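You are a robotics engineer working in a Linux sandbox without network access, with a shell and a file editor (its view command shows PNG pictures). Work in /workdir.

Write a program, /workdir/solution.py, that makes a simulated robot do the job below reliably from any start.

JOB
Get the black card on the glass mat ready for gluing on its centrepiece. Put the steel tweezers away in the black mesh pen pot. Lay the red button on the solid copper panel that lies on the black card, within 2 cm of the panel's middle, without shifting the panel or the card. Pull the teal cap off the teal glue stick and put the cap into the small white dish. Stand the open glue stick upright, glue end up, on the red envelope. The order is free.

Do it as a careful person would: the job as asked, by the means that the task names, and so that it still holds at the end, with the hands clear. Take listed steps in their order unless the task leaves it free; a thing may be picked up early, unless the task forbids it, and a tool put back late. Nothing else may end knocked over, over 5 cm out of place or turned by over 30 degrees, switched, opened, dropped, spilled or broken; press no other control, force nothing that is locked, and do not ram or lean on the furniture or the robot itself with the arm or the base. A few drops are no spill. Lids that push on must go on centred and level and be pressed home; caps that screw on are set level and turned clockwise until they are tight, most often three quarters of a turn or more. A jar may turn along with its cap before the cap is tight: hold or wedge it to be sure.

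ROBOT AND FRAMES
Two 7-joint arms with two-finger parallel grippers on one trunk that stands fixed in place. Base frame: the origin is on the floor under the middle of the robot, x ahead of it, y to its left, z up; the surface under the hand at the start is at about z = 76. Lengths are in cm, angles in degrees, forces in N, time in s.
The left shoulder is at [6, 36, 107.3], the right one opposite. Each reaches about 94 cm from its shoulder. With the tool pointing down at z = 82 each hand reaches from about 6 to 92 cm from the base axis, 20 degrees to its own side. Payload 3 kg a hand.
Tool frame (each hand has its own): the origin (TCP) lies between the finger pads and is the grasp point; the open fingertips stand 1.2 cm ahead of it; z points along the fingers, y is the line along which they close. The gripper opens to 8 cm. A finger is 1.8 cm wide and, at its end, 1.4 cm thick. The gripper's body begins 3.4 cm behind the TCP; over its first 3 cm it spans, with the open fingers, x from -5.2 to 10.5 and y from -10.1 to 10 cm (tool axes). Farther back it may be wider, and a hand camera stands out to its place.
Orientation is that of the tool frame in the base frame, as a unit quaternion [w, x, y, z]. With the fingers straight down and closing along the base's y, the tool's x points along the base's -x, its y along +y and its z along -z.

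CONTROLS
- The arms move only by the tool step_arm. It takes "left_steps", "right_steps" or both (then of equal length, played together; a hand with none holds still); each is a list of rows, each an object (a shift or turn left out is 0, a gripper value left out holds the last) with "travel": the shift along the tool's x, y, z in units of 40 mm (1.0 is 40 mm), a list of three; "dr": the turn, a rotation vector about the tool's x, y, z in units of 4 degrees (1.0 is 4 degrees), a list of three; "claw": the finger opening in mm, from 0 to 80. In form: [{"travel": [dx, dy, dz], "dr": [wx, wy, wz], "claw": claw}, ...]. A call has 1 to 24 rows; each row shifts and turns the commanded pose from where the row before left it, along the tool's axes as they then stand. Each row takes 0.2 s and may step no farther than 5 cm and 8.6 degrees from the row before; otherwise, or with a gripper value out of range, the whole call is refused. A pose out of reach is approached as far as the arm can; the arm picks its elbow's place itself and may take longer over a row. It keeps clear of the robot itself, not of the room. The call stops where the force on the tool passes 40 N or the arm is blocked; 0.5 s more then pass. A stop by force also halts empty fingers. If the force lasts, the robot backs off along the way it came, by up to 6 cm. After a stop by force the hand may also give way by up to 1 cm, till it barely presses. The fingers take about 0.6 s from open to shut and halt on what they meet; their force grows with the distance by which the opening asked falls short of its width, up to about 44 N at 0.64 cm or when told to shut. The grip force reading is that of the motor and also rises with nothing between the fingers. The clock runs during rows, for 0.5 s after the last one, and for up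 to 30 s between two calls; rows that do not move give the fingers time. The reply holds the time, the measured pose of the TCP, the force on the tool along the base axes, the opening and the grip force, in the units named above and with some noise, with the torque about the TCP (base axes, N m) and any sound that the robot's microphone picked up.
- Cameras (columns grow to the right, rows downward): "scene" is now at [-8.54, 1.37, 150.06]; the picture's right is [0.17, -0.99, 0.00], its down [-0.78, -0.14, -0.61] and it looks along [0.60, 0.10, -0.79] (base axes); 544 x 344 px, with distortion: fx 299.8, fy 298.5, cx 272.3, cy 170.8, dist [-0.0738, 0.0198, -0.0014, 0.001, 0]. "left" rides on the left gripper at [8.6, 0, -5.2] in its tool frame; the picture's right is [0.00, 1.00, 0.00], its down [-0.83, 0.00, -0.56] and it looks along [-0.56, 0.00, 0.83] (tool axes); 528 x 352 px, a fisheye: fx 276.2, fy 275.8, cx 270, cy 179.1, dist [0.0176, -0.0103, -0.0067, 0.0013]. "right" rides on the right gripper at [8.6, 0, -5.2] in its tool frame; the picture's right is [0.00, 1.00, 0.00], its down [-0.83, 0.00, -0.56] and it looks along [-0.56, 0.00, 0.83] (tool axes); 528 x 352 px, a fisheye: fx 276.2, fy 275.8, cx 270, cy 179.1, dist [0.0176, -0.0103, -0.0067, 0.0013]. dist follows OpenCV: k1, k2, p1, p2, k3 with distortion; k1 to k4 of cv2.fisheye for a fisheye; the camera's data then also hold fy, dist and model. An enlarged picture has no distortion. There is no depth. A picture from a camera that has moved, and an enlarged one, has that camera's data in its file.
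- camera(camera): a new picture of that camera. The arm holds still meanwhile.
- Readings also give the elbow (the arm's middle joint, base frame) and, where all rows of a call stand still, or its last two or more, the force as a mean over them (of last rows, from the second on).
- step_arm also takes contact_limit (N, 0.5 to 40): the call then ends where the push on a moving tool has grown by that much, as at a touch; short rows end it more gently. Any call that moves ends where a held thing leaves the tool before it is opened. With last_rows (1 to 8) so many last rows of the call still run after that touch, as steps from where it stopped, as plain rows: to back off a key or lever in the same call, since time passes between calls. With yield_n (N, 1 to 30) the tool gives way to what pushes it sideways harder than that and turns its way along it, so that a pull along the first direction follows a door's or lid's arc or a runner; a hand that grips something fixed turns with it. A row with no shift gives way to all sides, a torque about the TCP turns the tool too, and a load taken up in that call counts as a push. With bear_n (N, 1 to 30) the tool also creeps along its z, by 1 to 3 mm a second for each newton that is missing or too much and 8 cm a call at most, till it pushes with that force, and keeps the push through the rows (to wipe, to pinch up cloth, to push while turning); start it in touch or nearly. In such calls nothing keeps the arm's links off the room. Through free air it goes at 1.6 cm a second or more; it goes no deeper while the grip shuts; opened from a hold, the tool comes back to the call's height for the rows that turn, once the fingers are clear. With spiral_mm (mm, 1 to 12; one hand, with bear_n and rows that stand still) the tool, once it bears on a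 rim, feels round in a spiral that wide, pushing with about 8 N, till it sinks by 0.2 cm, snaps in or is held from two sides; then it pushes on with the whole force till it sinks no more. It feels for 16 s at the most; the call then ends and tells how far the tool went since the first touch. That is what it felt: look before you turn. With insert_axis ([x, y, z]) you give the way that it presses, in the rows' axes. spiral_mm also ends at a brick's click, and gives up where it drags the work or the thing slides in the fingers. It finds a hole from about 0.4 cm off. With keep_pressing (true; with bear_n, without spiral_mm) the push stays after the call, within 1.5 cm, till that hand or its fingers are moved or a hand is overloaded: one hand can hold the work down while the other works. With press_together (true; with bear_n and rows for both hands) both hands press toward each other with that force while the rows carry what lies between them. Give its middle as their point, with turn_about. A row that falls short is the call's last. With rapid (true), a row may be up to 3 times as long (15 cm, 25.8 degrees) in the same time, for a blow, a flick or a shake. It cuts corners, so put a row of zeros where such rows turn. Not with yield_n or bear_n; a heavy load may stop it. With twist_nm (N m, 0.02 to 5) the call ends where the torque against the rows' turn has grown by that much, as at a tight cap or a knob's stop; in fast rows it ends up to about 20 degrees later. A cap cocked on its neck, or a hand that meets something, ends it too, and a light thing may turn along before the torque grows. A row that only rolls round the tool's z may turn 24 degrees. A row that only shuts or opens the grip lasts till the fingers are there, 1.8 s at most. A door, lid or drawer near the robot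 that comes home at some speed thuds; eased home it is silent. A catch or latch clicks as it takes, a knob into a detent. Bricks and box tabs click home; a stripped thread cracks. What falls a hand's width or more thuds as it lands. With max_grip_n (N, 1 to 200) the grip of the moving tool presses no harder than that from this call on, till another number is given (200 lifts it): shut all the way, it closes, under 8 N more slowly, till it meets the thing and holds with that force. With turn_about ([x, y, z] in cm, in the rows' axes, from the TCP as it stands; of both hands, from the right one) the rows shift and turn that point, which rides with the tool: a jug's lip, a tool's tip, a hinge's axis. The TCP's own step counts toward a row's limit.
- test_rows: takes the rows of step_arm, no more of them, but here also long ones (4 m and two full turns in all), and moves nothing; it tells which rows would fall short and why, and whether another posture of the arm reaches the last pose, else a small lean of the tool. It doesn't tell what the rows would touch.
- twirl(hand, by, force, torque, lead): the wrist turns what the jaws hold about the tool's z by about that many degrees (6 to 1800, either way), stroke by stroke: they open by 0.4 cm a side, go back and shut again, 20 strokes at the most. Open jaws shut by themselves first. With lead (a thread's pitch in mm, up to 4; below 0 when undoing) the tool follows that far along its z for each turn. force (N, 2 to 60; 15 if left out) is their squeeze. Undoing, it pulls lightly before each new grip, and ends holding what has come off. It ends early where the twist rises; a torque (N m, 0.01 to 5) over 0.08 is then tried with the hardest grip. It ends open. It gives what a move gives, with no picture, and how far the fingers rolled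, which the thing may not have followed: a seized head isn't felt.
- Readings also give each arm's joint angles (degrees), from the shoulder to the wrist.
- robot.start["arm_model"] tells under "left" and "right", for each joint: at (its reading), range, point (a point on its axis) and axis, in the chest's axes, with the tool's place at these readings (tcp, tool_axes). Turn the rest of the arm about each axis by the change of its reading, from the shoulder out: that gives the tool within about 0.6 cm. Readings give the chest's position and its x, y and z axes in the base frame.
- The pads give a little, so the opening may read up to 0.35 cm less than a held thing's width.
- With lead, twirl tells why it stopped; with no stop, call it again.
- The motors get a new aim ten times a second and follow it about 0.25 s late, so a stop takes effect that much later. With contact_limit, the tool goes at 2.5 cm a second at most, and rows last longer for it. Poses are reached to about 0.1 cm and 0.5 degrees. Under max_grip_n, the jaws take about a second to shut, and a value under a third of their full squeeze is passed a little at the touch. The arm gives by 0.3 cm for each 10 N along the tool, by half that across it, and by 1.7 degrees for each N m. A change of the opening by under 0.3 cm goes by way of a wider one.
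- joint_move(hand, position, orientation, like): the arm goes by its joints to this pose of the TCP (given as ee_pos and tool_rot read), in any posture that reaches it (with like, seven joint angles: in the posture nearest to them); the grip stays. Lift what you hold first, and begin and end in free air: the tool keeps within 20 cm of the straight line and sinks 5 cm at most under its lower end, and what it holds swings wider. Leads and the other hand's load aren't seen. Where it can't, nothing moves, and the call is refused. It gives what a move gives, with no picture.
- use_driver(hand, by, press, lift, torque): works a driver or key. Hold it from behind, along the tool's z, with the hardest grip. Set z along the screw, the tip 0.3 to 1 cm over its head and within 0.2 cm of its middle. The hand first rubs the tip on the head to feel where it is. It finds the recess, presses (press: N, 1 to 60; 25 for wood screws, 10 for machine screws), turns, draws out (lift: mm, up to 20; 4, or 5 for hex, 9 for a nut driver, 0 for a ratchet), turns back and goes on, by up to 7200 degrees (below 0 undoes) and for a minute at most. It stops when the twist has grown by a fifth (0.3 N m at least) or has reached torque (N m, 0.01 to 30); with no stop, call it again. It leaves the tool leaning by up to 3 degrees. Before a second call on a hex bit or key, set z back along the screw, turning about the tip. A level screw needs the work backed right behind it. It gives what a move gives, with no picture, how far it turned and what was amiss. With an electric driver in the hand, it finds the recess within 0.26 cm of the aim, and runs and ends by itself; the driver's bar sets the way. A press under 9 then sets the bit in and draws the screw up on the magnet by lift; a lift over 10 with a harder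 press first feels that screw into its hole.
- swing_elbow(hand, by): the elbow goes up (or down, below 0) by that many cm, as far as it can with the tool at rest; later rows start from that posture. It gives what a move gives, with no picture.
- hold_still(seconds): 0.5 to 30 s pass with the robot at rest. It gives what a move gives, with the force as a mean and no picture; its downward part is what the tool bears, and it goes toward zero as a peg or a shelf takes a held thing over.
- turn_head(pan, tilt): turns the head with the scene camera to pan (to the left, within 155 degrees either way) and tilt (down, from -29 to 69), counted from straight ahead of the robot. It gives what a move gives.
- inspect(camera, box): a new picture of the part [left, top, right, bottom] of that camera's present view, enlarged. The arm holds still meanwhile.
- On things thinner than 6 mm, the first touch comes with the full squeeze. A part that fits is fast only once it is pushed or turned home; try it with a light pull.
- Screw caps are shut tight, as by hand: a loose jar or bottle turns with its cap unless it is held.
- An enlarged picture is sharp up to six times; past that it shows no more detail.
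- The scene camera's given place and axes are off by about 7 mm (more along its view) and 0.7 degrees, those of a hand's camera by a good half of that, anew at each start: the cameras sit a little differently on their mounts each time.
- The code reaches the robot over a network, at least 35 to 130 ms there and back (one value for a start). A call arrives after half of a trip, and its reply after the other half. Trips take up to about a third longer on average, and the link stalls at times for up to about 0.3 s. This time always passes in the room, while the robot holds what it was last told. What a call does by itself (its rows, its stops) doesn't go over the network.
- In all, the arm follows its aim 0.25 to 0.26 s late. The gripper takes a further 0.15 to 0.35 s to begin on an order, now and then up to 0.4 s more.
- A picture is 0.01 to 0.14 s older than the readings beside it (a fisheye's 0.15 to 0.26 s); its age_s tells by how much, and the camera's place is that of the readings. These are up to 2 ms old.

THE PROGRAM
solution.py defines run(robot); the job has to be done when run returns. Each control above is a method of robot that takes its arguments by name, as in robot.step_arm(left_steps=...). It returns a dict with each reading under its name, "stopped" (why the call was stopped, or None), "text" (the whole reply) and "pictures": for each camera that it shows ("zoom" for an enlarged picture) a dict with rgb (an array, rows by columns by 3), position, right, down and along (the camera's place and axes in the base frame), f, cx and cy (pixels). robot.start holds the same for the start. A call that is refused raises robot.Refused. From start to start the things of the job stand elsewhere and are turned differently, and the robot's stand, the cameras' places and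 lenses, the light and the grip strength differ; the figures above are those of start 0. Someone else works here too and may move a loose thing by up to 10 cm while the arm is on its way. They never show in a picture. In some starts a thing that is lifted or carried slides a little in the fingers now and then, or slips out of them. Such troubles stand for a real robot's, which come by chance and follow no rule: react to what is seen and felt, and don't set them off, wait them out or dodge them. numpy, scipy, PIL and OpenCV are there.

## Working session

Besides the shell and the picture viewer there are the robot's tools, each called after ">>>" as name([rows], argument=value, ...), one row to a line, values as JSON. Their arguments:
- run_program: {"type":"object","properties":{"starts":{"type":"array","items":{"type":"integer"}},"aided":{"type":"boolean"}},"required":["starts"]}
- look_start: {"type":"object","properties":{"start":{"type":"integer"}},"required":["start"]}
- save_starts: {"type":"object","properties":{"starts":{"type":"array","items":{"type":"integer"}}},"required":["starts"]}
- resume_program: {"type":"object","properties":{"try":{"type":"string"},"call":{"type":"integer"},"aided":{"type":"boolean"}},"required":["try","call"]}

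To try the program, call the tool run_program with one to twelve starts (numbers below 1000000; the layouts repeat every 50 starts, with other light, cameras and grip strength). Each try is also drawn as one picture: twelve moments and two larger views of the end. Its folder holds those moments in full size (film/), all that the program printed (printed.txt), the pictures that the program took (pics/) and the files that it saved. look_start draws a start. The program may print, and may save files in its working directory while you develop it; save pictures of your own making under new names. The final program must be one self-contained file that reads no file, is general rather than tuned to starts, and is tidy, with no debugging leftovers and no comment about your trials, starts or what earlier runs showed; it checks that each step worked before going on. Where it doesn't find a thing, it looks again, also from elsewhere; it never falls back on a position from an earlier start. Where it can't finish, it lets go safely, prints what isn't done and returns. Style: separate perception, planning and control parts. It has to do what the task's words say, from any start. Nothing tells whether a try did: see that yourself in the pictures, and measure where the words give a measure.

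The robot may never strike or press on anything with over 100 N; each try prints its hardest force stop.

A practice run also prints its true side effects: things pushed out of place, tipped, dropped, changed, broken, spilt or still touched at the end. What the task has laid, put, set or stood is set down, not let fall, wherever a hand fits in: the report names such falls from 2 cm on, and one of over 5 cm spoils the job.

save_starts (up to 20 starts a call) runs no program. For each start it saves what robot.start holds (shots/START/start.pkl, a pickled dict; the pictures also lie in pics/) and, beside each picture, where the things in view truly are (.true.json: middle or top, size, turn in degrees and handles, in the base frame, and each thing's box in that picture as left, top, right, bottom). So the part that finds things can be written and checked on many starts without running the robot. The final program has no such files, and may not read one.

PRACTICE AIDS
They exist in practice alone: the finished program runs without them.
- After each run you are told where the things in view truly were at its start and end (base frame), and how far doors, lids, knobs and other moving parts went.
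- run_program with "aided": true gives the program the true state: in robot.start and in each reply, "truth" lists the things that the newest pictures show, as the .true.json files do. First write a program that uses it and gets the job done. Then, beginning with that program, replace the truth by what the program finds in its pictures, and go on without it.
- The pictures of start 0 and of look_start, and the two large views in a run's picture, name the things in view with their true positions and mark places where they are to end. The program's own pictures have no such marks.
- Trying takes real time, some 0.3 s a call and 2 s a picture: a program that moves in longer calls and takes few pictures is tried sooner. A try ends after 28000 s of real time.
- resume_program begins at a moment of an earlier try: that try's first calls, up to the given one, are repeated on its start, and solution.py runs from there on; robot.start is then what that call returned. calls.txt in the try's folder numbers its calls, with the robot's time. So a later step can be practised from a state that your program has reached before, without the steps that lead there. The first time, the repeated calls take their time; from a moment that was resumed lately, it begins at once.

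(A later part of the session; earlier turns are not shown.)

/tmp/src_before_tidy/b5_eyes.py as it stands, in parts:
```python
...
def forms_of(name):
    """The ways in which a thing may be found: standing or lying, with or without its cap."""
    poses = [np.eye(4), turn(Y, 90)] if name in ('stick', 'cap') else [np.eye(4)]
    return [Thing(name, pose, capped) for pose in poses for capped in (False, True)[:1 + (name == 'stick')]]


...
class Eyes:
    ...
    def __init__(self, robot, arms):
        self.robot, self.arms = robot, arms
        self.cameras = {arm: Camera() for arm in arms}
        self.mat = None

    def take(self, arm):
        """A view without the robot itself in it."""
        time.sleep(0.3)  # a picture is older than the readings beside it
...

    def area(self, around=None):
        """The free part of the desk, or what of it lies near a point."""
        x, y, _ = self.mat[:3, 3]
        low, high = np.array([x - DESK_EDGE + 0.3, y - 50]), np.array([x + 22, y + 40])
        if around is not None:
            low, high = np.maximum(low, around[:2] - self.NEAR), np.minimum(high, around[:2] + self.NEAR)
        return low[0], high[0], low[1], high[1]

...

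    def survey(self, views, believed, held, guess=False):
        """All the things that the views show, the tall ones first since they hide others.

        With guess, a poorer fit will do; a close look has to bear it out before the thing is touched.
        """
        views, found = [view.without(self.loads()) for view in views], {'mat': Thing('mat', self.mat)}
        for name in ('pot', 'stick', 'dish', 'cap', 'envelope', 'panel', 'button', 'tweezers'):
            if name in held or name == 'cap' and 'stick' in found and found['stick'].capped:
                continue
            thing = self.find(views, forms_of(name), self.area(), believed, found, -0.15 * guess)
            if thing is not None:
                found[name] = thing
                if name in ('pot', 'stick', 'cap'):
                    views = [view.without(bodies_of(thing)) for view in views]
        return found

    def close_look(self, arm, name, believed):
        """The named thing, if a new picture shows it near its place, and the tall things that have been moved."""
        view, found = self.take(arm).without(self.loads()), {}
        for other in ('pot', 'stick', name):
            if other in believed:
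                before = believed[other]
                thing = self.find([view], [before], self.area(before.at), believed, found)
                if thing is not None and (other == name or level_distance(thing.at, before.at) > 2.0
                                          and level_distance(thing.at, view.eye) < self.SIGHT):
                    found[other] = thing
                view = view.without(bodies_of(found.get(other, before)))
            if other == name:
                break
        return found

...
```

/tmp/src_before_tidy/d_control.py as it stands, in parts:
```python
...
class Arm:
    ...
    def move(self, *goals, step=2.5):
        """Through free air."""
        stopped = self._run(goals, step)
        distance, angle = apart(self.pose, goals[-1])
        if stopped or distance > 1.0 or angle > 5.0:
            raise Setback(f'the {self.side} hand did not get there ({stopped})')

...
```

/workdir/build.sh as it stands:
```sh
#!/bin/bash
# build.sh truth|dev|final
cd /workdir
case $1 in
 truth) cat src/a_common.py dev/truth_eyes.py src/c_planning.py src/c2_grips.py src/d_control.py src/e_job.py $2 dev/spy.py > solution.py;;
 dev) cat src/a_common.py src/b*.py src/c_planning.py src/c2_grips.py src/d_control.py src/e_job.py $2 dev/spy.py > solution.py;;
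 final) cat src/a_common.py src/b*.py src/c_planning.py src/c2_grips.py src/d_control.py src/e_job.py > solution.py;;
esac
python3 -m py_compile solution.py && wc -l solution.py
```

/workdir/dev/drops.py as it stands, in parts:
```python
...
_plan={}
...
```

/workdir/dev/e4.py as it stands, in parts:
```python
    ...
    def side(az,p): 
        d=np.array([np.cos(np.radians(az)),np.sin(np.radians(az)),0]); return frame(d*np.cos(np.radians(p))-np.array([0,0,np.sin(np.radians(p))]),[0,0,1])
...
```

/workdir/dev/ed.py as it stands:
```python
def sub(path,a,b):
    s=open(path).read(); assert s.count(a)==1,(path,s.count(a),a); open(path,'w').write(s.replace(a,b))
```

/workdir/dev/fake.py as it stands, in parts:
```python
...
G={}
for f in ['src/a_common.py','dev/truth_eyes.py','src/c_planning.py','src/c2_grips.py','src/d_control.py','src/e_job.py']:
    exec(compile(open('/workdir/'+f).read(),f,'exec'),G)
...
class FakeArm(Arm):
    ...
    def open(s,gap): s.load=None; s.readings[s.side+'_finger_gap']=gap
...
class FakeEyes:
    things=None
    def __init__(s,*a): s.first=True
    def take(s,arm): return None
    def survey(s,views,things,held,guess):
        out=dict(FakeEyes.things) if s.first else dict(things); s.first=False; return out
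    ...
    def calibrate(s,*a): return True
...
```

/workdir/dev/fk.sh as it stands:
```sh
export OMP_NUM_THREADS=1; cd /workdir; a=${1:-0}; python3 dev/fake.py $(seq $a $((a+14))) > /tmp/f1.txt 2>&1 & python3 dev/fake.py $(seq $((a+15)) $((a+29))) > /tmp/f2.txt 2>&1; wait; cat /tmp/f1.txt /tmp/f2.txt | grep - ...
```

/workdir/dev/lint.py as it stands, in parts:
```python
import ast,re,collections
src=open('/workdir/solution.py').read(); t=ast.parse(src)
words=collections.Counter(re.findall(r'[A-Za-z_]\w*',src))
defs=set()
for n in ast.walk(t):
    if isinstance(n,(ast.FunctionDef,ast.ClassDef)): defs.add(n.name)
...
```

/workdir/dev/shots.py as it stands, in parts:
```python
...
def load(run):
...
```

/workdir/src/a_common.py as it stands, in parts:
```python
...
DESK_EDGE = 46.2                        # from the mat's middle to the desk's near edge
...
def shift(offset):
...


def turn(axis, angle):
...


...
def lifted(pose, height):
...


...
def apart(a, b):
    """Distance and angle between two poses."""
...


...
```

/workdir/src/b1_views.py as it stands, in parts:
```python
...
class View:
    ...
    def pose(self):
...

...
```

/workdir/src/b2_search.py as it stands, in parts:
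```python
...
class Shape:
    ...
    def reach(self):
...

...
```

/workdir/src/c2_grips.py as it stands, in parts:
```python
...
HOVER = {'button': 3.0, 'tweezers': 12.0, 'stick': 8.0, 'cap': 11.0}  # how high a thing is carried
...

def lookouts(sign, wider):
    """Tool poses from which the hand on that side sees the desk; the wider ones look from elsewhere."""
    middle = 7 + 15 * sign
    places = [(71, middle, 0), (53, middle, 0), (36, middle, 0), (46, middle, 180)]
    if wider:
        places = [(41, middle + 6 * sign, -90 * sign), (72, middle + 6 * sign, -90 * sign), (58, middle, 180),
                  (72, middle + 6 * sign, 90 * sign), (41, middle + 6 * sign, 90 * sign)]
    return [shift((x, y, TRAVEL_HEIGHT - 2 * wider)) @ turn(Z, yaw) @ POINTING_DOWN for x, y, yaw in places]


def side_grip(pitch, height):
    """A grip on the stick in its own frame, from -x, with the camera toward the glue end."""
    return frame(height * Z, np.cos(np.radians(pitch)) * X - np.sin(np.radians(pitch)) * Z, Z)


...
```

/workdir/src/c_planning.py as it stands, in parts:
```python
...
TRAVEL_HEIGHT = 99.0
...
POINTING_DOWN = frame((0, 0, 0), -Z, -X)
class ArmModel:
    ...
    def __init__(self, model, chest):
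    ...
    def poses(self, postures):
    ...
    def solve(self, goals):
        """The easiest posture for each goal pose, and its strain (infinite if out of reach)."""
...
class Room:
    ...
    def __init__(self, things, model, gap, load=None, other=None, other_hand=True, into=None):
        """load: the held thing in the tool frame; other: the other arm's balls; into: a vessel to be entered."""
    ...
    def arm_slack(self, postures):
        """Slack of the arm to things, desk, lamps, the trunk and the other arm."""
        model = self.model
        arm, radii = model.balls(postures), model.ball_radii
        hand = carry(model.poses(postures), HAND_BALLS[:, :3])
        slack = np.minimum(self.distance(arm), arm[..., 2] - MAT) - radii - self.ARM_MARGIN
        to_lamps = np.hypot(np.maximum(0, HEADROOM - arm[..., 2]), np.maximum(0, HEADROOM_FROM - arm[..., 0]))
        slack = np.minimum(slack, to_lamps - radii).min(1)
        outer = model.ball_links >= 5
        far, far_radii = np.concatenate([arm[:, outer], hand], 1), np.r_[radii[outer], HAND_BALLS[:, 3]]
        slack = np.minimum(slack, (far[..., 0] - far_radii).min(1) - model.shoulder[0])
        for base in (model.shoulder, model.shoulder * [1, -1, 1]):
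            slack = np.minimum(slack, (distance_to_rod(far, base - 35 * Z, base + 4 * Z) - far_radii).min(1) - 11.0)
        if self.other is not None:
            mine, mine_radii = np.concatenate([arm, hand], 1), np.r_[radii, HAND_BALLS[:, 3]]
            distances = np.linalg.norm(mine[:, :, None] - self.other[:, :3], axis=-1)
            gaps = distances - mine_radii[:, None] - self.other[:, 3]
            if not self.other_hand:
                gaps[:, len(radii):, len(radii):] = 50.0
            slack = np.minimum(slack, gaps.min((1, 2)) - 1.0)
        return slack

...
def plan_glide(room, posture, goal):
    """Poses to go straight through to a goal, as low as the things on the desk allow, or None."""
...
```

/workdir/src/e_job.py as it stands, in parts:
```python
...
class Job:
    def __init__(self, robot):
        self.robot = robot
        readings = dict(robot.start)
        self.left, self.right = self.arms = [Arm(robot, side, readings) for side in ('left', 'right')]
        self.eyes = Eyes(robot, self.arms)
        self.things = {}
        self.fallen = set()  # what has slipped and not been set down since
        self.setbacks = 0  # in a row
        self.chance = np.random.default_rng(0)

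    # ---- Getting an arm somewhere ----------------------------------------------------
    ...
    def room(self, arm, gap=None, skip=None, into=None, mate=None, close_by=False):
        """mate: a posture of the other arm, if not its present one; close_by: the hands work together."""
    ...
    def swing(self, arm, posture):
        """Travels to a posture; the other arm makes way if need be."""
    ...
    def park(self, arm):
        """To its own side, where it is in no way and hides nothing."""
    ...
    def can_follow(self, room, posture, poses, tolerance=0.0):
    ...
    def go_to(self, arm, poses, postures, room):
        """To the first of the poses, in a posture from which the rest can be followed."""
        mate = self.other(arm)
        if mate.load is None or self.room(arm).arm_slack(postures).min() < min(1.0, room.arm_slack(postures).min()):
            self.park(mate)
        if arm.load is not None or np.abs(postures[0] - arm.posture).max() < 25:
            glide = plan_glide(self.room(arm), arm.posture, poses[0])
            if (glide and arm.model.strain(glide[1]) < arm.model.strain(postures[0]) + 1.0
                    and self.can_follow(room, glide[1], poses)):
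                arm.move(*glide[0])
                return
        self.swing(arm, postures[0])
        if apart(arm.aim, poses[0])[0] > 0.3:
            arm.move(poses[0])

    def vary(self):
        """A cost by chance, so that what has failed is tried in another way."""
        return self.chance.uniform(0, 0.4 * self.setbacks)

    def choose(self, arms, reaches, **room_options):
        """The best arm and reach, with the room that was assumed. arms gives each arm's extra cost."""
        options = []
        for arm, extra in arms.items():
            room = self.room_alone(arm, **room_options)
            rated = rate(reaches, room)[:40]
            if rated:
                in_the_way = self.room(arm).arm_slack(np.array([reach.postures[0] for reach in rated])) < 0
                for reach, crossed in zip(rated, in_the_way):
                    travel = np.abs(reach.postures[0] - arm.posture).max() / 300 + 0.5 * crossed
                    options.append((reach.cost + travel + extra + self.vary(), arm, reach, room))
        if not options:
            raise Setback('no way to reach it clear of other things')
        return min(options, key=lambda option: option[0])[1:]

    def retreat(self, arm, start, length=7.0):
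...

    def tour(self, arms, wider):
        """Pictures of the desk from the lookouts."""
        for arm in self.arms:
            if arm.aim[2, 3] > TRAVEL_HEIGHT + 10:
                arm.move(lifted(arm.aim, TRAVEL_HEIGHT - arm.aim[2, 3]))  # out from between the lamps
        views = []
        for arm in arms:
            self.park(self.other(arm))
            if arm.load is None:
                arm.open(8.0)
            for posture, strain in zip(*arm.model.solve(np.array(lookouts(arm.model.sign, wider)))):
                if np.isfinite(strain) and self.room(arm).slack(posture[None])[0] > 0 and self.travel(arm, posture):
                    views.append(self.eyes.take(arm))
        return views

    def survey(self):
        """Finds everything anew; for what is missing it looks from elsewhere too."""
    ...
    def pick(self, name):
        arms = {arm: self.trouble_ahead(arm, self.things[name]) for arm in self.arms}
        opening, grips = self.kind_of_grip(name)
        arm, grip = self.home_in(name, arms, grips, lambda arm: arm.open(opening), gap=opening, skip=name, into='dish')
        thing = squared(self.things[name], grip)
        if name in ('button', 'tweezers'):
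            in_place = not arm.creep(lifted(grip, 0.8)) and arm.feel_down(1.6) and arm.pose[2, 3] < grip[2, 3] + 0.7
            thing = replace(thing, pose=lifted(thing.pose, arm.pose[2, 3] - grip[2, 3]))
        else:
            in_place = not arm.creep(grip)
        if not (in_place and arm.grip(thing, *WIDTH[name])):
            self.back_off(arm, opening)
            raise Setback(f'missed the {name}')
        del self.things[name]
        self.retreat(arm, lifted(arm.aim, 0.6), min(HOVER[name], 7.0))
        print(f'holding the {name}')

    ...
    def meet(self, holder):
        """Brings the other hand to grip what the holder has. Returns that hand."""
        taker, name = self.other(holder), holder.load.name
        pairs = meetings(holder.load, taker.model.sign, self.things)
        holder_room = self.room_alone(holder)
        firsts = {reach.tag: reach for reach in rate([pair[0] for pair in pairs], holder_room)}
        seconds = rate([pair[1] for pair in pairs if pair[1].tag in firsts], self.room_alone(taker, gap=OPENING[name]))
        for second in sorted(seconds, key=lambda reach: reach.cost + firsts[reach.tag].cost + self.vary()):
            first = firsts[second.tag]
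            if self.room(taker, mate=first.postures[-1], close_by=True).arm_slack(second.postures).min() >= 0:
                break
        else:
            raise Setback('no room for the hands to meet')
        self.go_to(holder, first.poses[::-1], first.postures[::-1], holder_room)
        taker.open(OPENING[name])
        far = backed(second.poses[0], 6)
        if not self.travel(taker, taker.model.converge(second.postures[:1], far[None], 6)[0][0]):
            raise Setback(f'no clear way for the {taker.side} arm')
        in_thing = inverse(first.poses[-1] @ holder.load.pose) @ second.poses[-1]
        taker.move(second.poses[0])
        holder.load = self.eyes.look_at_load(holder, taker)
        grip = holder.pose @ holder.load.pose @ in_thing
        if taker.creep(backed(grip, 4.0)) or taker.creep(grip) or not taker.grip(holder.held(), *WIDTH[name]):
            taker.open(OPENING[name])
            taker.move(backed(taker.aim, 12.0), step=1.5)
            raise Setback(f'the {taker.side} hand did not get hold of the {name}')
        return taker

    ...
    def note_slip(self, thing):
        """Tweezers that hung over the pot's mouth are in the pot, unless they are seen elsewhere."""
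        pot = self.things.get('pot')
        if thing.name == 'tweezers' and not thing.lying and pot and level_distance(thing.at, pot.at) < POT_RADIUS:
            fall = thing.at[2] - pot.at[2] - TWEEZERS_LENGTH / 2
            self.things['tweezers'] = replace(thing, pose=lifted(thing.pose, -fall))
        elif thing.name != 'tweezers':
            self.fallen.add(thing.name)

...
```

```bash
cd /workdir; dev/py - <<'E'
from ed import sub
sub('src/c_planning.py','''            slack = np.minimum(slack, gaps.min((1, 2)) - 1.0)
''','''            slack = np.minimum(slack, gaps.min((1, 2)) - (2.5 if self.other_hand else 1.0))
''')
sub('src/e_job.py','''        if mate.load is None or self.room(arm).arm_slack(postures).min() < min(1.0, room.arm_slack(postures).min()):
            self.park(mate)
        if arm.load is not None or np.abs(postures[0] - arm.posture).max() < 25:
            glide = plan_glide(self.room(arm), arm.posture, poses[0])
            if (glide and arm.model.strain(glide[1]) < arm.model.strain(postures[0]) + 1.0
                    and self.can_follow(room, glide[1], poses)):
                arm.move(*glide[0])
                return
        self.swing(arm, postures[0])
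        if apart(arm.aim, poses[0])[0] > 0.3:
            arm.move(poses[0])

    def vary(self):
        """A cost by chance, so that what has failed is tried in another way."""
        return self.chance.uniform(0, 0.4 * self.setbacks)
''','''        if mate.load is None or self.room(arm).arm_slack(postures).min() < 0:
            self.park(mate)
        self.dead_ends[arm].append(postures[0])  # until the arm has got there
        gently = arm.load is not None or np.abs(postures[0] - arm.posture).max() < 25
        glide = plan_glide(self.room(arm), arm.posture, poses[0]) if gently else None
        if (glide and arm.model.strain(glide[1]) < arm.model.strain(postures[0]) + 1.0
                and self.can_follow(room, glide[1], poses)):
            arm.move(*glide[0])
        else:
            self.swing(arm, postures[0])
            if apart(arm.aim, poses[0])[0] > 0.3:
                arm.move(poses[0])
        self.dead_ends[arm].pop()

    def vary(self, arm, posture):
        """An extra cost, so that what has failed is tried in another way."""
        failures = sum(np.abs(posture - dead_end).max() < 25 for dead_end in self.dead_ends[arm])
        return 2.0 * failures + self.chance.uniform(0, 0.4 * self.setbacks)
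''')
sub('src/e_job.py','''                    options.append((reach.cost + travel + extra + self.vary(), arm, reach, room))
''','''                    options.append((reach.cost + travel + extra + self.vary(arm, reach.postures[0]), arm, reach, room))
''')
sub('src/e_job.py','''        for second in sorted(seconds, key=lambda reach: reach.cost + firsts[reach.tag].cost + self.vary()):
            first = firsts[second.tag]
''','''        options = [(firsts[second.tag], second) for second in seconds]
        options.sort(key=lambda pair: pair[0].cost + pair[1].cost + self.vary(holder, pair[0].postures[-1]))
        for first, second in options:
''')
sub('src/e_job.py','''        self.setbacks = 0  # in a row
''','''        self.setbacks = 0  # in a row
        self.dead_ends = {arm: [] for arm in self.arms}  # postures that an arm did not get to
''')
# search where things slipped
sub('src/b5_eyes.py','''        self.mat = None

''','''        self.mat = None
        self.slips = {}  # where a thing has left the fingers

''')
sub('src/b5_eyes.py','''    def area(self, around=None):
        """The free part of the desk, or what of it lies near a point."""
        x, y, _ = self.mat[:3, 3]
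        low, high = np.array([x - DESK_EDGE + 0.3, y - 50]), np.array([x + 22, y + 40])
''','''    def area(self, name, around=None):
        """The free part of the desk and as far as the thing may have fallen, or what of that lies near a point."""
        x, y, _ = self.mat[:3, 3]
        fall = self.slips[name][1] if name in self.slips else y
        low, high = np.array([x - DESK_EDGE + 0.3, min(y - 50, fall - 22)]), np.array([x + 22, max(y + 40, fall + 22)])
''')
sub('src/b5_eyes.py','forms_of(name), self.area(), believed','forms_of(name), self.area(name), believed')
sub('src/b5_eyes.py','self.area(before.at), believed','self.area(other, before.at), believed')
sub('src/c2_grips.py','''def lookouts(sign, wider):
    """Tool poses from which the hand on that side sees the desk; the wider ones look from elsewhere."""
    middle = 7 + 15 * sign
    places = [(71, middle, 0), (53, middle, 0), (36, middle, 0), (46, middle, 180)]
''','''def lookouts(sign, wider, slips):
    """Tool poses from which the hand on that side sees the desk; the wider ones look from elsewhere.

    slips: where things have fallen; it looks there too if that is far out on its side.
    """
    middle = 7 + 15 * sign
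    places = [(71, middle, 0), (53, middle, 0), (36, middle, 0), (46, middle, 180)]
    places += [(x, y, 0) for _, y, _ in slips if sign * (y - middle) > 18 for x in (36, 50)]
''')
sub('src/e_job.py','''            for posture, strain in zip(*arm.model.solve(np.array(lookouts(arm.model.sign, wider)))):
''','''            poses = lookouts(arm.model.sign, wider, self.eyes.slips.values())
            for posture, strain in zip(*arm.model.solve(np.array(poses))):
''')
sub('src/e_job.py','''        """Tweezers that hung over the pot's mouth are in the pot, unless they are seen elsewhere."""
''','''        """Tweezers that hung over the pot's mouth are in the pot, unless they are seen elsewhere."""
        self.eyes.slips[thing.name] = thing.at
''')
sub('dev/fake.py','def __init__(s,*a): s.first=True','def __init__(s,*a): s.first=True; s.slips={}')
E
grep -n "\.area(" src/*.py dev/*.py | cut -c1-140; cat dev/fk.sh; sed -n '/class Eyes/,$p' dev/truth_eyes.py | head -8; ./build.sh final; python3 dev/lint.py
```

```text
src/b5_eyes.py:171:            thing = self.find(views, forms_of(name), self.area(name), believed, found, -0.15 * guess)
src/b5_eyes.py:184:                thing = self.find([view], [before], self.area(other, before.at), believed, found)
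dev/t12.py:18:            pose,l=locate(W,shape_of(th),R.eyes.area(),level)
dev/t12.py:20:            fp,f=locate(W,shape_of(th),R.eyes.area(),level)
dev/t22.py:17:            pose,l=locate(V,S,R.eyes.area(),R.eyes.level)
dev/t22.py:20:        pose,l=locate(V,S,R.eyes.area(),R.eyes.level)
dev/t25.py:15:                pose,l=locate([v],S,R.eyes.area(th.at),R.eyes.level)
dev/t25.py:19:        pose,l=locate([v],S,R.eyes.area(read_pose(sh['state'],sh['side'])[:3,3]),R.eyes.level)
dev/t26.py:28:        o=test(V,R.eyes.area(None if len(idx)>1 else th.at),th,R)
dev/t27.py:8:        cap=R.eyes.best_fit([v],[Thing('cap',turn(Y,90))],R.eyes.area(c),{'dish':d},-0.12)
dev/t38.py:12:        p,l=locate([v],SHAPES['button'],r.eyes.area(c),r.eyes.level)
dev/t38.py:23:        p,l=locate([v],SHAPES['panel'],r.eyes.area(t),r.eyes.level); row.append((t-p[:3,3])@hx)
dev/t39.py:18:    S.append((v,c,hx,hy,np.mean(ts),r.eyes.area(c),r.eyes.level(c)))
dev/t40.py:3:p,l=locate([v],SHAPES['button'],r.eyes.area(c),r.eyes.level); print(p[:3,3],l,c)
dev/t47.py:23:            vs=[R.view(i) for i in idx]; pose,l=locate(vs,SHAPES['tweezers'],R.eyes.area(),R.eyes.level); o.append(round(float
export OMP_NUM_THREADS=1; cd /workdir; a=${1:-0}; python3 dev/fake.py $(seq $a $((a+14))) > /tmp/f1.txt 2>&1 & python3 dev/fake.py $(seq $((a+15)) $((a+29))) > /tmp/f2.txt 2>&1; wait; cat /tmp/f1.txt /tmp/f2.txt | grep -v '^[0-9]* \[\] ' | cut -c1-330; cat /tmp/f1.txt /tmp/f2.txt | grep -c '^[0-9]* \[\] '
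class Eyes:
    def __init__(s,robot,arms): s.robot=robot; s.arms=arms; s.T={}
    def take(s,arm):
        rep=s.robot.camera(camera=arm.side); new={t['name']:t for t in rep['truth']}; s.T.update(new); return new
    def calibrate(s,views): return True
    def survey(s,views,things,held,guess=False):
        out={n:true_thing(n,s.T) for n in TRUE_NAMES if n not in held}
        out={n:t for n,t in out.items() if t is not None}
2047 solution.py
used once: []
2048 lines; >120: 0 >130: 0
```

```bash
cd /workdir; time bash dev/fk.sh 0
```

```text
30
real	8m2.333s
user	15m13.037s
sys	0m11.738s
```

```bash
cd /workdir; sed -e '/^DROP=/d' dev/drops.py > dev/drops2.py; cat >> dev/drops2.py <<'E'
def _due(arm):
    if arm.load is None or _plan.get(arm.load.name): return False
    return abs(arm.pose[1,3])>50
E
./build.sh dev dev/drops2.py
```

```text
2144 solution.py
```

>>> run_program(starts=[315,322,408], aided=true)

```text
start 315: the program ran to its end; ended at 312 s after 143 calls; force stops 0; side effects: none; picture: runs/034_start315/film.png
truly, at the start (base frame, cm): steel craft tweezers middle [71.6, -12.1, 76.8], turned -122.0 degrees; pen pot middle [34.3, -8.4, 80.9], turned -154.0 degrees; button middle [38.7, 30.3, 76.2], turned -8.0 degrees; copper spacer panel middle [53.7, 9.5, 76.6], turned -93.0 degrees; glue stick middle [40.0, -18.0, 80.3], turned -90.0 degrees; small dish middle [49.8, -12.4, 77.7], turned 0.0 degrees; red envelope middle [25.8, 15.9, 76.0], turned -135.0 degrees; short lamp head middle [65.8, -27.5, 133.6], turned to 0.0 degrees (shut -60.0, open 60.0); glue stick cap middle [40.0, -18.0, 84.1], turned -90.0 degrees; red gel pen cap middle [31.3, -10.4, 86.7], turned -154.0 degrees; yellow gel pen cap middle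 [30.9, -9.5, 86.8], turned -154.0 degrees; red gel pen middle [33.9, -9.2, 82.3], turned -154.0 degrees; yellow gel pen middle [33.4, -8.2, 82.3], turned -154.0 degrees; black card panel middle [53.7, 9.7, 76.5], turned -94.0 degrees; clear glue cap middle [67.7, 21.1, 78.1], turned -90.0 degrees; white background panel middle [56.5, -30.0, 76.0], turned -92.0 degrees
truly, at the end (base frame, cm): steel craft tweezers middle [34.8, -7.3, 81.4], turned 157.0 degrees; pen pot middle [34.3, -8.4, 80.9], turned -154.0 degrees; button middle [53.5, 9.6, 76.8], turned -53.0 degrees; copper spacer panel middle [53.7, 9.5, 76.6], turned -93.0 degrees; glue stick middle [25.6, 16.3, 80.4], turned 150.0 degrees; small dish middle [49.8, -12.4, 77.7], turned 0.0 degrees; red envelope middle [25.8, 15.9, 76.0], turned -135.0 degrees; craft glue bottle middle [37.7, -62.0, 77.5], turned -90.0 degrees; cream card base middle [52.5, -45.5, 76.0], turned -88.0 degrees; white insert paper middle [54.0, -65.5, 76.0]; sliding press bed middle [64.4, 60.0, 81.3], slid to 0.0 (shut 0.0, open 17.0); ruler middle [46.5, 82.0, 76.1], turned -89.0 degrees; press crank middle [72.0, 56.8, 85.1], turned to 0.0 degrees (shut 0.0, open 360.0); white background panel middle [56.5, -30.0, 76.0], turned -92.0 degrees; red mounting card middle [60.0, 76.5, 76.0], turned -96.0 degrees; kraft gift tag middle [65.5, -38.5, 76.0], turned -94.0 degrees
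truly, parts that move: short lamp head turns from -60 (shut) to 60 (open) degrees: 0 at the start, 0 to 0 on the way, 0 at the end; sliding press bed slides from 0 (shut) to 170 (open) mm: 0 at the start, 0 to 0 on the way, 0 at the end; press crank turns from 0 (shut) to 360 (open) degrees: 0 at the start, 0 to 0 on the way, 0 at the end; tweezer leg turns from 0 (shut) to 4 (open) degrees: -0 at the start, -0 to -0 on the way, -0 at the end
[31] holding the button
[41] set the button down
[46] ~~ look: tweezers seen [ 71.91 -11.69  76.78] true [71.6, -12.1, 76.8]
[50] holding the tweezers
[56] ~~ tweezers in right off [0.57 0.02 0.09] tilt 30
[57] ~~ tweezers in right off [ 0.52  0.02 -0.  ] tilt 30
[76] set the tweezers down
[86] holding the stick
[98] pulled the cap off
[107] set the stick down
[119] set the cap down
[143] done: the button on the middle of the copper panel
[143] done: the tweezers in the pen pot
[143] done: the open glue stick upright on the envelope
[143] done: the cap in the dish
[143] cpu 72.4

start 322: the program ran to its end; ended at 309 s after 145 calls; force stops 0; side effects: none; picture: runs/034_start322/film.png
truly, at the start (base frame, cm): steel craft tweezers middle [71.6, -2.1, 76.8], turned -122.0 degrees; pen pot middle [36.7, -18.5, 80.9], turned 128.0 degrees; button middle [36.1, 25.2, 76.2], turned 179.0 degrees; copper spacer panel middle [53.7, 19.5, 76.6], turned -93.0 degrees; glue stick middle [40.0, -8.0, 80.3], turned -90.0 degrees; small dish middle [52.5, -3.0, 77.7], turned -90.0 degrees; red envelope middle [25.2, 28.0, 76.0], turned 157.0 degrees; yellow gel pen cap middle [34.9, -15.4, 86.8], turned 128.0 degrees; red gel pen cap middle [34.1, -16.0, 86.7], turned 128.0 degrees; glue stick cap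 middle [40.0, -8.0, 84.1], turned -90.0 degrees; yellow gel pen middle [36.7, -17.6, 82.3], turned 128.0 degrees; red gel pen middle [35.8, -18.3, 82.3], turned 128.0 degrees; short lamp head middle [65.8, -17.5, 133.6], turned to 0.0 degrees (shut -60.0, open 60.0); white background panel middle [56.5, -20.0, 76.0], turned -92.0 degrees; cream card base middle [52.5, -35.5, 76.0], turned -88.0 degrees; cream greeting label middle [65.5, -18.5, 76.0], turned -87.0 degrees
truly, at the end (base frame, cm): steel craft tweezers middle [36.7, -20.3, 81.6], turned -178.0 degrees; pen pot middle [36.7, -18.5, 80.9], turned 128.0 degrees; button middle [53.7, 19.5, 76.8], turned 150.0 degrees; copper spacer panel middle [53.7, 19.5, 76.6], turned -93.0 degrees; glue stick middle [25.2, 28.1, 80.4], turned 100.0 degrees; small dish middle [52.5, -3.0, 77.7], turned -90.0 degrees; red envelope middle [25.2, 28.0, 76.0], turned 157.0 degrees; craft glue bottle middle [37.7, -52.0, 77.5], turned -90.0 degrees; white insert paper middle [54.0, -55.5, 76.0]; cream card base middle [52.5, -35.5, 76.0], turned -88.0 degrees; sliding press bed middle [64.4, 70.0, 81.3], slid to 0.0 (shut 0.0, open 17.0); tweezer leg middle [37.2, -20.0, 81.8], turned to -0.0 degrees (shut 0.0, open 4.0); red gel pen middle [35.9, -18.2, 82.2], turned 133.0 degrees; red gel pen cap middle [34.2, -15.9, 86.7], turned 133.0 degrees; yellow gel pen middle [36.7, -17.6, 82.3], turned 129.0 degrees; yellow gel pen cap middle [34.9, -15.4, 86.7], turned 129.0 degrees
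truly, parts that move: short lamp head turns from -60 (shut) to 60 (open) degrees: 0 at the start, 0 to 0 on the way, 0 at the end; sliding press bed slides from 0 (shut) to 170 (open) mm: 0 at the start, 0 to 0 on the way, 0 at the end; press crank turns from 0 (shut) to 360 (open) degrees: 0 at the start, 0 to 0 on the way, 0 at the end; tweezer leg turns from 0 (shut) to 4 (open) degrees: -0 at the start, -0 to 0.1 on the way, -0 at the end
[30] holding the button
[40] set the button down
[52] holding the tweezers
[58] ~~ tweezers in right off [ 0.42 -0.02  0.11] tilt 30
[59] ~~ tweezers in right off [ 0.42 -0.02  0.11] tilt 30
[79] set the tweezers down
[90] holding the stick
[102] pulled the cap off
[111] set the stick down
[121] set the cap down
[145] done: the button on the middle of the copper panel
[145] done: the tweezers in the pen pot
[145] done: the open glue stick upright on the envelope
[145] done: the cap in the dish
[145] cpu 70.0

start 408: the program ran to its end; ended at 676 s after 278 calls; force stops 0; side effects: glue stick tipped; glue stick was dropped, not set down; picture: runs/034_start408/film.png
truly, at the start (base frame, cm): steel craft tweezers middle [71.6, -17.2, 76.8], turned -122.0 degrees; pen pot middle [25.4, -10.9, 80.9], turned 54.0 degrees; button middle [23.3, 23.1, 76.2], turned 51.0 degrees; copper spacer panel middle [53.7, 4.5, 76.6], turned -93.0 degrees; glue stick middle [40.0, -23.0, 80.3], turned -90.0 degrees; small dish middle [52.9, -19.7, 77.7], turned -90.0 degrees; red envelope middle [35.4, 8.1, 76.0], turned -95.0 degrees; glue stick cap middle [40.0, -23.0, 84.1], turned -90.0 degrees; yellow gel pen cap middle [27.9, -8.3, 86.8], turned 54.0 degrees; clear glue cap middle [67.7, 16.1, 78.1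], turned -90.0 degrees; red gel pen cap middle [27.1, -7.7, 86.7], turned 54.0 degrees; copper offcut middle [71.3, 25.5, 76.6], turned 70.0 degrees; black card panel middle [53.7, 4.7, 76.5], turned -94.0 degrees; copper offcut middle [73.2, 26.6, 76.5], turned 90.0 degrees; glass craft mat middle [64.1, 4.7, 76.2], turned -90.0 degrees; yellow gel pen middle [26.3, -10.6, 82.3], turned 54.0 degrees
truly, at the end (base frame, cm): steel craft tweezers middle [27.9, -10.4, 82.1], turned -105.0 degrees; pen pot middle [25.4, -10.9, 80.9], turned 54.0 degrees; button middle [53.6, 4.4, 76.8], turned 43.0 degrees; copper spacer panel middle [53.7, 4.5, 76.6], turned -93.0 degrees; glue stick middle [33.0, -55.2, 77.3], turned -111.0 degrees; small dish middle [52.9, -19.7, 77.7], turned -90.0 degrees; red envelope middle [35.4, 8.1, 76.0], turned -95.0 degrees; glue stick cap middle [36.5, -56.5, 77.3], turned -111.0 degrees; craft glue bottle middle [37.7, -67.0, 77.5], turned -90.0 degrees; cream card base middle [52.5, -50.5, 76.0], turned -88.0 degrees; sliding press bed middle [64.4, 55.0, 81.3], slid to 0.0 (shut 0.0, open 17.0); white insert paper middle [54.0, -70.5, 76.0]; ruler middle [46.5, 77.0, 76.1], turned -89.0 degrees; white background panel middle [56.5, -35.0, 76.0], turned -92.0 degrees; red mounting card middle [60.0, 71.5, 76.0], turned -96.0 degrees; press crank middle [72.0, 51.8, 85.1], turned to 0.0 degrees (shut 0.0, open 360.0)
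truly, parts that move: sliding press bed slides from 0 (shut) to 170 (open) mm: 0 at the start, 0 to 0 on the way, 0 at the end; press crank turns from 0 (shut) to 360 (open) degrees: 0 at the start, 0 to 0 on the way, 0 at the end; tweezer leg turns from 0 (shut) to 4 (open) degrees: -0 at the start, -0 to 0.1 on the way, -0 at the end
[29] holding the button
[30] setback: the button slipped out of the fingers
[61] holding the button
[62] setback: the button slipped out of the fingers
[89] things have changed on the way to the tweezers; planning anew
[98] holding the tweezers
[125] set the tweezers down
[136] setback: the stick slipped out of the fingers
[165] setback: the stick slipped out of the fingers
[166] setback: the right arm was stopped (stopped (right hand): the held thing left the tool; the commanded pose is now the measured one)
[211] the stick is nowhere to be seen
[220] holding the button
[230] set the button down
[276] the stick is nowhere to be seen
[278] done: the button on the middle of the copper panel
[278] done: the tweezers in the pen pot
[278] NOT done: the open glue stick upright on the envelope
[278] NOT done: the cap in the dish
[278] cpu 242.0
```

```bash
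cd /workdir; grep -v locate runs/034_start408/calls.log | sed -n -e 26,32p -e 58,63p -e 132,139p -e 158,170p | cut -c1-330
```

```text
26 t=67.9 step_arm _run_code>work>pick>creep right [23.25, 23.1, 77.88] gap 4.21 F [0.4, 0.0, 1.2] J [51, 41, 23, 110, -27, 34, -89]  
27 t=70.3 step_arm work>pick>feel_down>creep right [23.29, 23.15, 77.22] gap 4.21 F [-0.2, -0.4, -0.9] J [51, 42, 22, 110, -27, 34, -89] stopped in row 9 (right hand): the force on the tool changed by as much as was asked; the commanded pose now lies on the row's line, as far along as the tool got 
28 t=72.0 step_arm _run_code>work>pick>grip right [23.29, 23.15, 77.23] gap 2.01 F [-0.4, 0.3, -0.6] J [51, 42, 22, 110, -27, 34, -89]  
29 t=73.2 step_arm work>pick>retreat>move right [23.28, 23.14, 80.75] gap 2.01 F [0.3, 0.0, -0.1] J [49, 38, 25, 111, -25, 37, -90]  
30 t=75.8 step_arm put_in_place>home_in>go_to>move right [39.64, 12.9, 80.8] gap 0.0 F [1.3, -0.9, -0.6] J [37, 33, 18, 117, -18, 33, -80] stopped in row 10 (right hand): the held thing left the tool; the commanded pose is now the measured one 
31 t=77.1 joint_move travel><genexpr>>_swing>swing right [39.62, 12.93, 93.33] gap 0.0 F [0.9, -1.5, -0.6] J [32, 19, 25, 117, -11, 46, -85]  
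32 t=79.4 joint_move travel><genexpr>>_swing>swing right [52.64, -26.98, 96.63] gap 0.0 F [0.5, 0.3, -0.3] J [10, -3, 3, 139, -9, 45, -55]  
58 t=142.8 step_arm _run_code>work>pick>creep right [30.54, 18.38, 77.9] gap 4.18 F [-0.4, -0.3, -0.4] J [43, 38, 22, 114, -26, 32, -142]  
59 t=145.1 step_arm work>pick>feel_down>creep right [30.51, 18.38, 77.28] gap 4.18 F [-0.4, -0.4, 0.9] J [43, 39, 22, 114, -27, 32, -142] stopped in row 9 (right hand): the force on the tool changed by as much as was asked; the commanded pose now lies on the row's line, as far along as the tool got 
60 t=146.8 step_arm _run_code>work>pick>grip right [30.53, 18.36, 77.29] gap 2.03 F [0.2, -0.4, 0.4] J [43, 39, 22, 114, -27, 32, -142]  
61 t=148.1 step_arm work>pick>retreat>move right [30.54, 18.27, 80.9] gap 2.04 F [0.4, 0.4, -0.1] J [41, 35, 25, 116, -25, 35, -143]  
62 t=149.2 step_arm put_in_place>home_in>go_to>move right [31.1, 17.97, 80.91] gap 0.03 F [1.0, -0.7, -0.1] J [40, 35, 24, 116, -25, 35, -142] stopped in row 2 (right hand): the held thing left the tool; the commanded pose is now the measured one 
63 t=150.5 joint_move travel><genexpr>>_swing>swing right [31.04, 18.02, 93.26] gap 0.03 F [0.0, 0.0, 0.0] J [34, 21, 33, 116, -16, 47, -149]  
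132 t=312.1 step_arm work>pick>home_in>creep right [43.09, -22.23, 87.42] gap 4.95 F [0.6, -0.5, -0.3] J [11, 20, 8, 124, 1, 81, 4]  
133 t=312.1 camera home_in>look_again>close_look>take
134 t=315.3 step_arm _run_code>work>pick>creep right [40.31, -22.96, 84.5] gap 4.95 F [-0.1, -0.1, 1.3] J [11, 20, 8, 130, 1, 75, 4]  
135 t=316.5 step_arm _run_code>work>pick>grip right [40.3, -22.96, 84.51] gap 2.34 F [0.1, -0.2, 0.5] J [11, 20, 8, 130, 1, 75, 4]  
136 t=318.8 step_arm work>pick>retreat>move right [40.25, -23.01, 92.12] gap 0.0 F [-0.3, -0.2, -0.8] J [11, 10, 8, 129, 2, 85, 4] stopped in row 6 (right hand): the held thing left the tool; the commanded pose is now the measured one 
137 t=320.9 joint_move travel><genexpr>>_swing>swing right [36.03, -54.01, 100.0] gap 0.0 F [0.3, 0.1, 1.1] J [-24, -30, -8, 160, -5, 50, -27]  
138 t=322.3 step_arm work>survey>tour>open left [36.01, 53.98, 99.99] gap 7.99 F [0.4, -0.1, 0.0] J [-24, -30, -8, 160, -5, 51, -27]  
139 t=325.0 joint_move travel><genexpr>>_swing>swing left [53.02, 22.07, 98.98] gap 7.99 F [0.0, 0.1, 0.2] J [7, -4, 9, 136, 1, 48, 16]  
158 t=376.7 step_arm work>pick>home_in>open right [46.04, -7.98, 98.98] gap 4.95 F [-0.1, -0.8, 0.4] J [26, -4, 9, 136, 1, 48, -146]  
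159 t=380.1 joint_move travel><genexpr>>_swing>swing right [38.32, -18.05, 93.43] gap 4.95 F [-0.1, 0.1, -0.6] J [27, -3, 19, 147, -40, 68, -34]  
160 t=380.1 camera home_in>look_again>close_look>take
161 t=384.0 step_arm work>pick>home_in>creep right [38.83, -19.77, 87.42] gap 4.95 F [0.3, 1.0, 0.3] J [25, 5, 17, 148, -47, 62, -26]  
162 t=384.0 camera home_in>look_again>close_look>take
163 t=387.0 step_arm _run_code>work>pick>creep right [39.69, -22.68, 84.56] gap 4.95 F [0.4, 0.3, 0.2] J [23, 9, 14, 149, -54, 58, -23]  
164 t=388.7 step_arm _run_code>work>pick>grip right [39.69, -22.69, 84.54] gap 2.29 F [0.0, 0.6, -0.2] J [23, 9, 14, 149, -54, 58, -23]  
165 t=390.6 step_arm work>pick>retreat>move right [39.76, -22.63, 92.05] gap 0.02 F [-0.6, -0.5, 0.2] J [23, -4, 15, 151, -45, 63, -35]  
166 t=391.3 joint_move travel><genexpr>>_swing>swing right [39.78, -22.68, 92.12] gap 0.02 F [0.5, -1.1, 0.1] J [23, -4, 15, 151, -45, 63, -35] stopped (right hand): the held thing left the tool; the commanded pose is now the measured one 
167 t=393.5 joint_move travel><genexpr>>_swing>swing right [35.95, -54.03, 100.01] gap 0.02 F [0.6, 0.1, -0.6] J [-24, -30, -8, 160, -5, 51, -27]  
168 t=396.1 joint_move travel><genexpr>>_swing>swing left [53.01, 22.03, 98.96] gap 7.99 F [-0.8, 0.2, 0.5] J [7, -4, 10, 136, 1, 48, 16]  
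169 t=396.1 camera work>survey>tour>take
170 t=398.9 joint_move travel><genexpr>>_swing>swing left [36.04, 21.97, 99.04] gap 7.99 F [0.0, -0.4, -0.2] J [15, -33, 10, 163, 8, 50, 19]  
```

View /workdir/runs/034_start408/film.png

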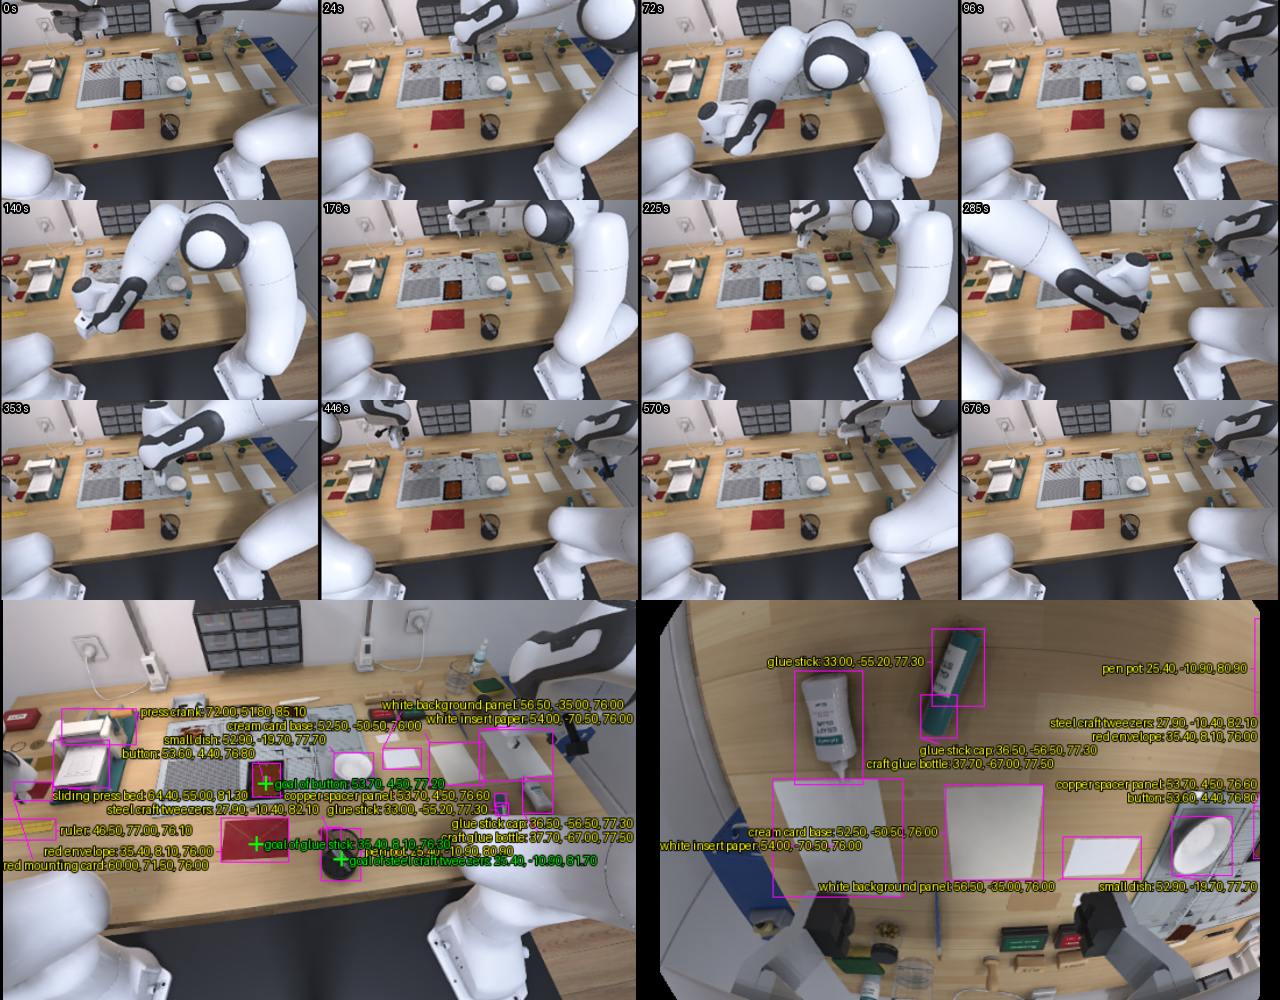

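```bash
cd /workdir; dev/py - <<'E'
from ed import sub
sub('src/b5_eyes.py','''        self.slips = {}  # where a thing has left the fingers
''','')
sub('src/b5_eyes.py','''    def area(self, name, around=None):
        """The free part of the desk and as far as the thing may have fallen, or what of that lies near a point."""
        x, y, _ = self.mat[:3, 3]
        fall = self.slips[name][1] if name in self.slips else y
        low, high = np.array([x - DESK_EDGE + 0.3, min(y - 50, fall - 22)]), np.array([x + 22, max(y + 40, fall + 22)])
''','''    def area(self, around=None, whole=False):
        """The middle part of the desk or its whole length, or what of it lies near a point."""
        x, y, _ = self.mat[:3, 3]
        right, left = (88, 80) if whole or around is not None else (50, 40)
        low, high = np.array([x - DESK_EDGE + 0.3, y - right]), np.array([x + 22, y + left])
''')
sub('src/b5_eyes.py','self.area(other, before.at), believed','self.area(before.at), believed')
sub('src/b5_eyes.py','''    def survey(self, views, believed, held, guess=False):
        """All the things that the views show, the tall ones first since they hide others.

        With guess, a poorer fit will do; a close look has to bear it out before the thing is touched.
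''','''    def survey(self, views, believed, held, strays, guess):
        """All the things that the views show, the tall ones first since they hide others.

        strays: the things that may have rolled to the desk's ends. With guess, a poorer fit will do;
        a close look has to bear it out before the thing is touched.
''')
sub('src/b5_eyes.py','forms_of(name), self.area(name), believed','forms_of(name), self.area(whole=name in strays), believed')
s=open('src/c2_grips.py').read(); a=s.index('def lookouts'); b=s.index('def side_grip')
s=s[:a]+'''def lookouts(sign, kind):
    """Tool poses from which the hand on that side sees the desk: as usual, from elsewhere, or its far end."""
    middle, aside, end = 7 + 15 * sign, 7 + 21 * sign, 4 + 52 * sign
    places = {'usual': [(71, middle, 0), (53, middle, 0), (36, middle, 0), (46, middle, 180)],
              'elsewhere': [(41, aside, -90 * sign), (72, aside, -90 * sign), (58, middle, 180),
                            (72, aside, 90 * sign), (41, aside, 90 * sign)],
              'ends': [(36, end, 0), (54, end, 0), (70, end - 8 * sign, 0), (40, end + 12 * sign, 180)]}[kind]
    height = TRAVEL_HEIGHT - 2 * (kind == 'elsewhere')
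    return [shift((x, y, height)) @ turn(Z, yaw) @ POINTING_DOWN for x, y, yaw in places]


'''+s[b:]
open('src/c2_grips.py','w').write(s)
sub('src/e_job.py','''            poses = lookouts(arm.model.sign, wider, self.eyes.slips.values())
            for posture, strain in zip(*arm.model.solve(np.array(poses))):
''','''            for posture, strain in zip(*arm.model.solve(np.array(lookouts(arm.model.sign, kind)))):
''')
sub('src/e_job.py','def tour(self, arms, wider):','def tour(self, arms, kind):')
sub('src/e_job.py','''        self.eyes.slips[thing.name] = thing.at
''','')
sub('src/e_job.py','''        views = []
        for effort in ('usual', 'wider', 'guess'):
            if effort != 'guess':
                views += self.tour(arms, effort == 'wider')
            found = self.eyes.survey(views, self.things, held, effort == 'guess') if self.eyes.calibrate(views) else {}
''','''        views, missing, strays = [], set(), set()
        for effort in ('usual', 'elsewhere', 'ends', 'guess'):
            if effort == 'ends':
                strays = missing & {'stick', 'cap', 'button'}
                if not strays:
                    continue
            if effort != 'guess':
                views += self.tour(arms, effort)
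            known = self.eyes.calibrate(views)
            found = self.eyes.survey(views, self.things, held, strays, effort == 'guess') if known else {}
''')
sub('dev/fake.py','def survey(s,views,things,held,guess):','def survey(s,views,things,held,strays,guess):')
sub('dev/truth_eyes.py','def survey(s,views,things,held,guess=False):','def survey(s,views,things,held,strays,guess=False):')
E
sed -n '/def locate/,/^def /p' src/b2_search.py
for d in runs/03[0-4]_*; do grep -v locate $d/calls.log | grep -E "pull_cap>meet>go_to>move|meet>look_at_load.*stick in" | head -1 | cut -c1-140; done | awk '{print $8}' | sort -n | tr '\n' ' '
```

```text
def locate(views, shape, area, level, expected=None):
    """Where a shape that rests within an area fits best: (pose, likeness), or (None, 0).

    level gives the height of the surface at points. The expected pose gets the benefit of the doubt.
    """
    grid = level_grid(area, shape.spacing, DESK)
    grid[..., 2] = level(grid)
    colour, points, _ = shape.patches[0]
    keys = grid + Z * carry(shape.rest, points)[:, 2].mean()
    shown = np.array([pooled([view.sighting(colour, row[:, None]) for view in views], prior=0.0) for row in keys])
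    spots = grid[cv2.dilate(shown.astype(np.float32), np.ones((3, 3))) > 0.35]
    places = np.tile(np.eye(4), (len(spots), 1, 1))
    places[:, :3, 3] = spots
    starts = [] if expected is None else [expected]
    if len(spots):
        poses = [places @ turn(Z, yaw) @ shape.rest for yaw in shape.yaws]
        likeness = [colour_likeness(views, shape.patches, stack, shape.least_seen) for stack in poses]
        starts += distinct_best(np.concatenate(poses), np.concatenate(likeness), shape, 6)
    fits = [(0.0, None, 0.0)]
    for start in starts:
        about = shift(carry(start, shape.middle[None])[0])
        pose, likeness = refine(views, shape, start, about, level_motions(shape), max(0.4, shape.spacing / 2))
        as_expected = start is expected and apart(pose, start)[0] < 0.8
        if carry(pose, shape.middle[None])[0, 0] > area[0]:
            fits.append((likeness + 0.025 * as_expected, pose, likeness + 0.08 * as_expected))
    return max(fits, key=lambda fit: fit[0])[1:]
87.64] 87.81] 87.84] 87.89] 87.91] 87.91] 87.92] 87.93] 87.94] 87.95] 87.95] 87.95] 87.95] 87.97] 88.0] 88.03] 88.05] 88.06] 88.06] 88.09] 88.11] 88.13] 88.13] 88.23] 88.29] 92.34] 94.09] 95.05] 96.65] 96.67] 97.81] 100.9] 101.03] 
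```

```bash
cd /workdir; dev/py - <<'E'
from ed import sub
sub('src/e_job.py','''        self.retreat(arm, lifted(arm.aim, 0.6), min(HOVER[name], 7.0))
''','''        lift = 1.8 if name == 'stick' and thing.upright else min(HOVER[name], 7.0)  # a long fall topples the stick
        self.retreat(arm, lifted(arm.aim, 0.6), lift)
''')
E
./build.sh final; python3 dev/lint.py; ./build.sh dev
```

```text
2048 solution.py
used once: []
2049 lines; >120: 0 >130: 0
2117 solution.py
```

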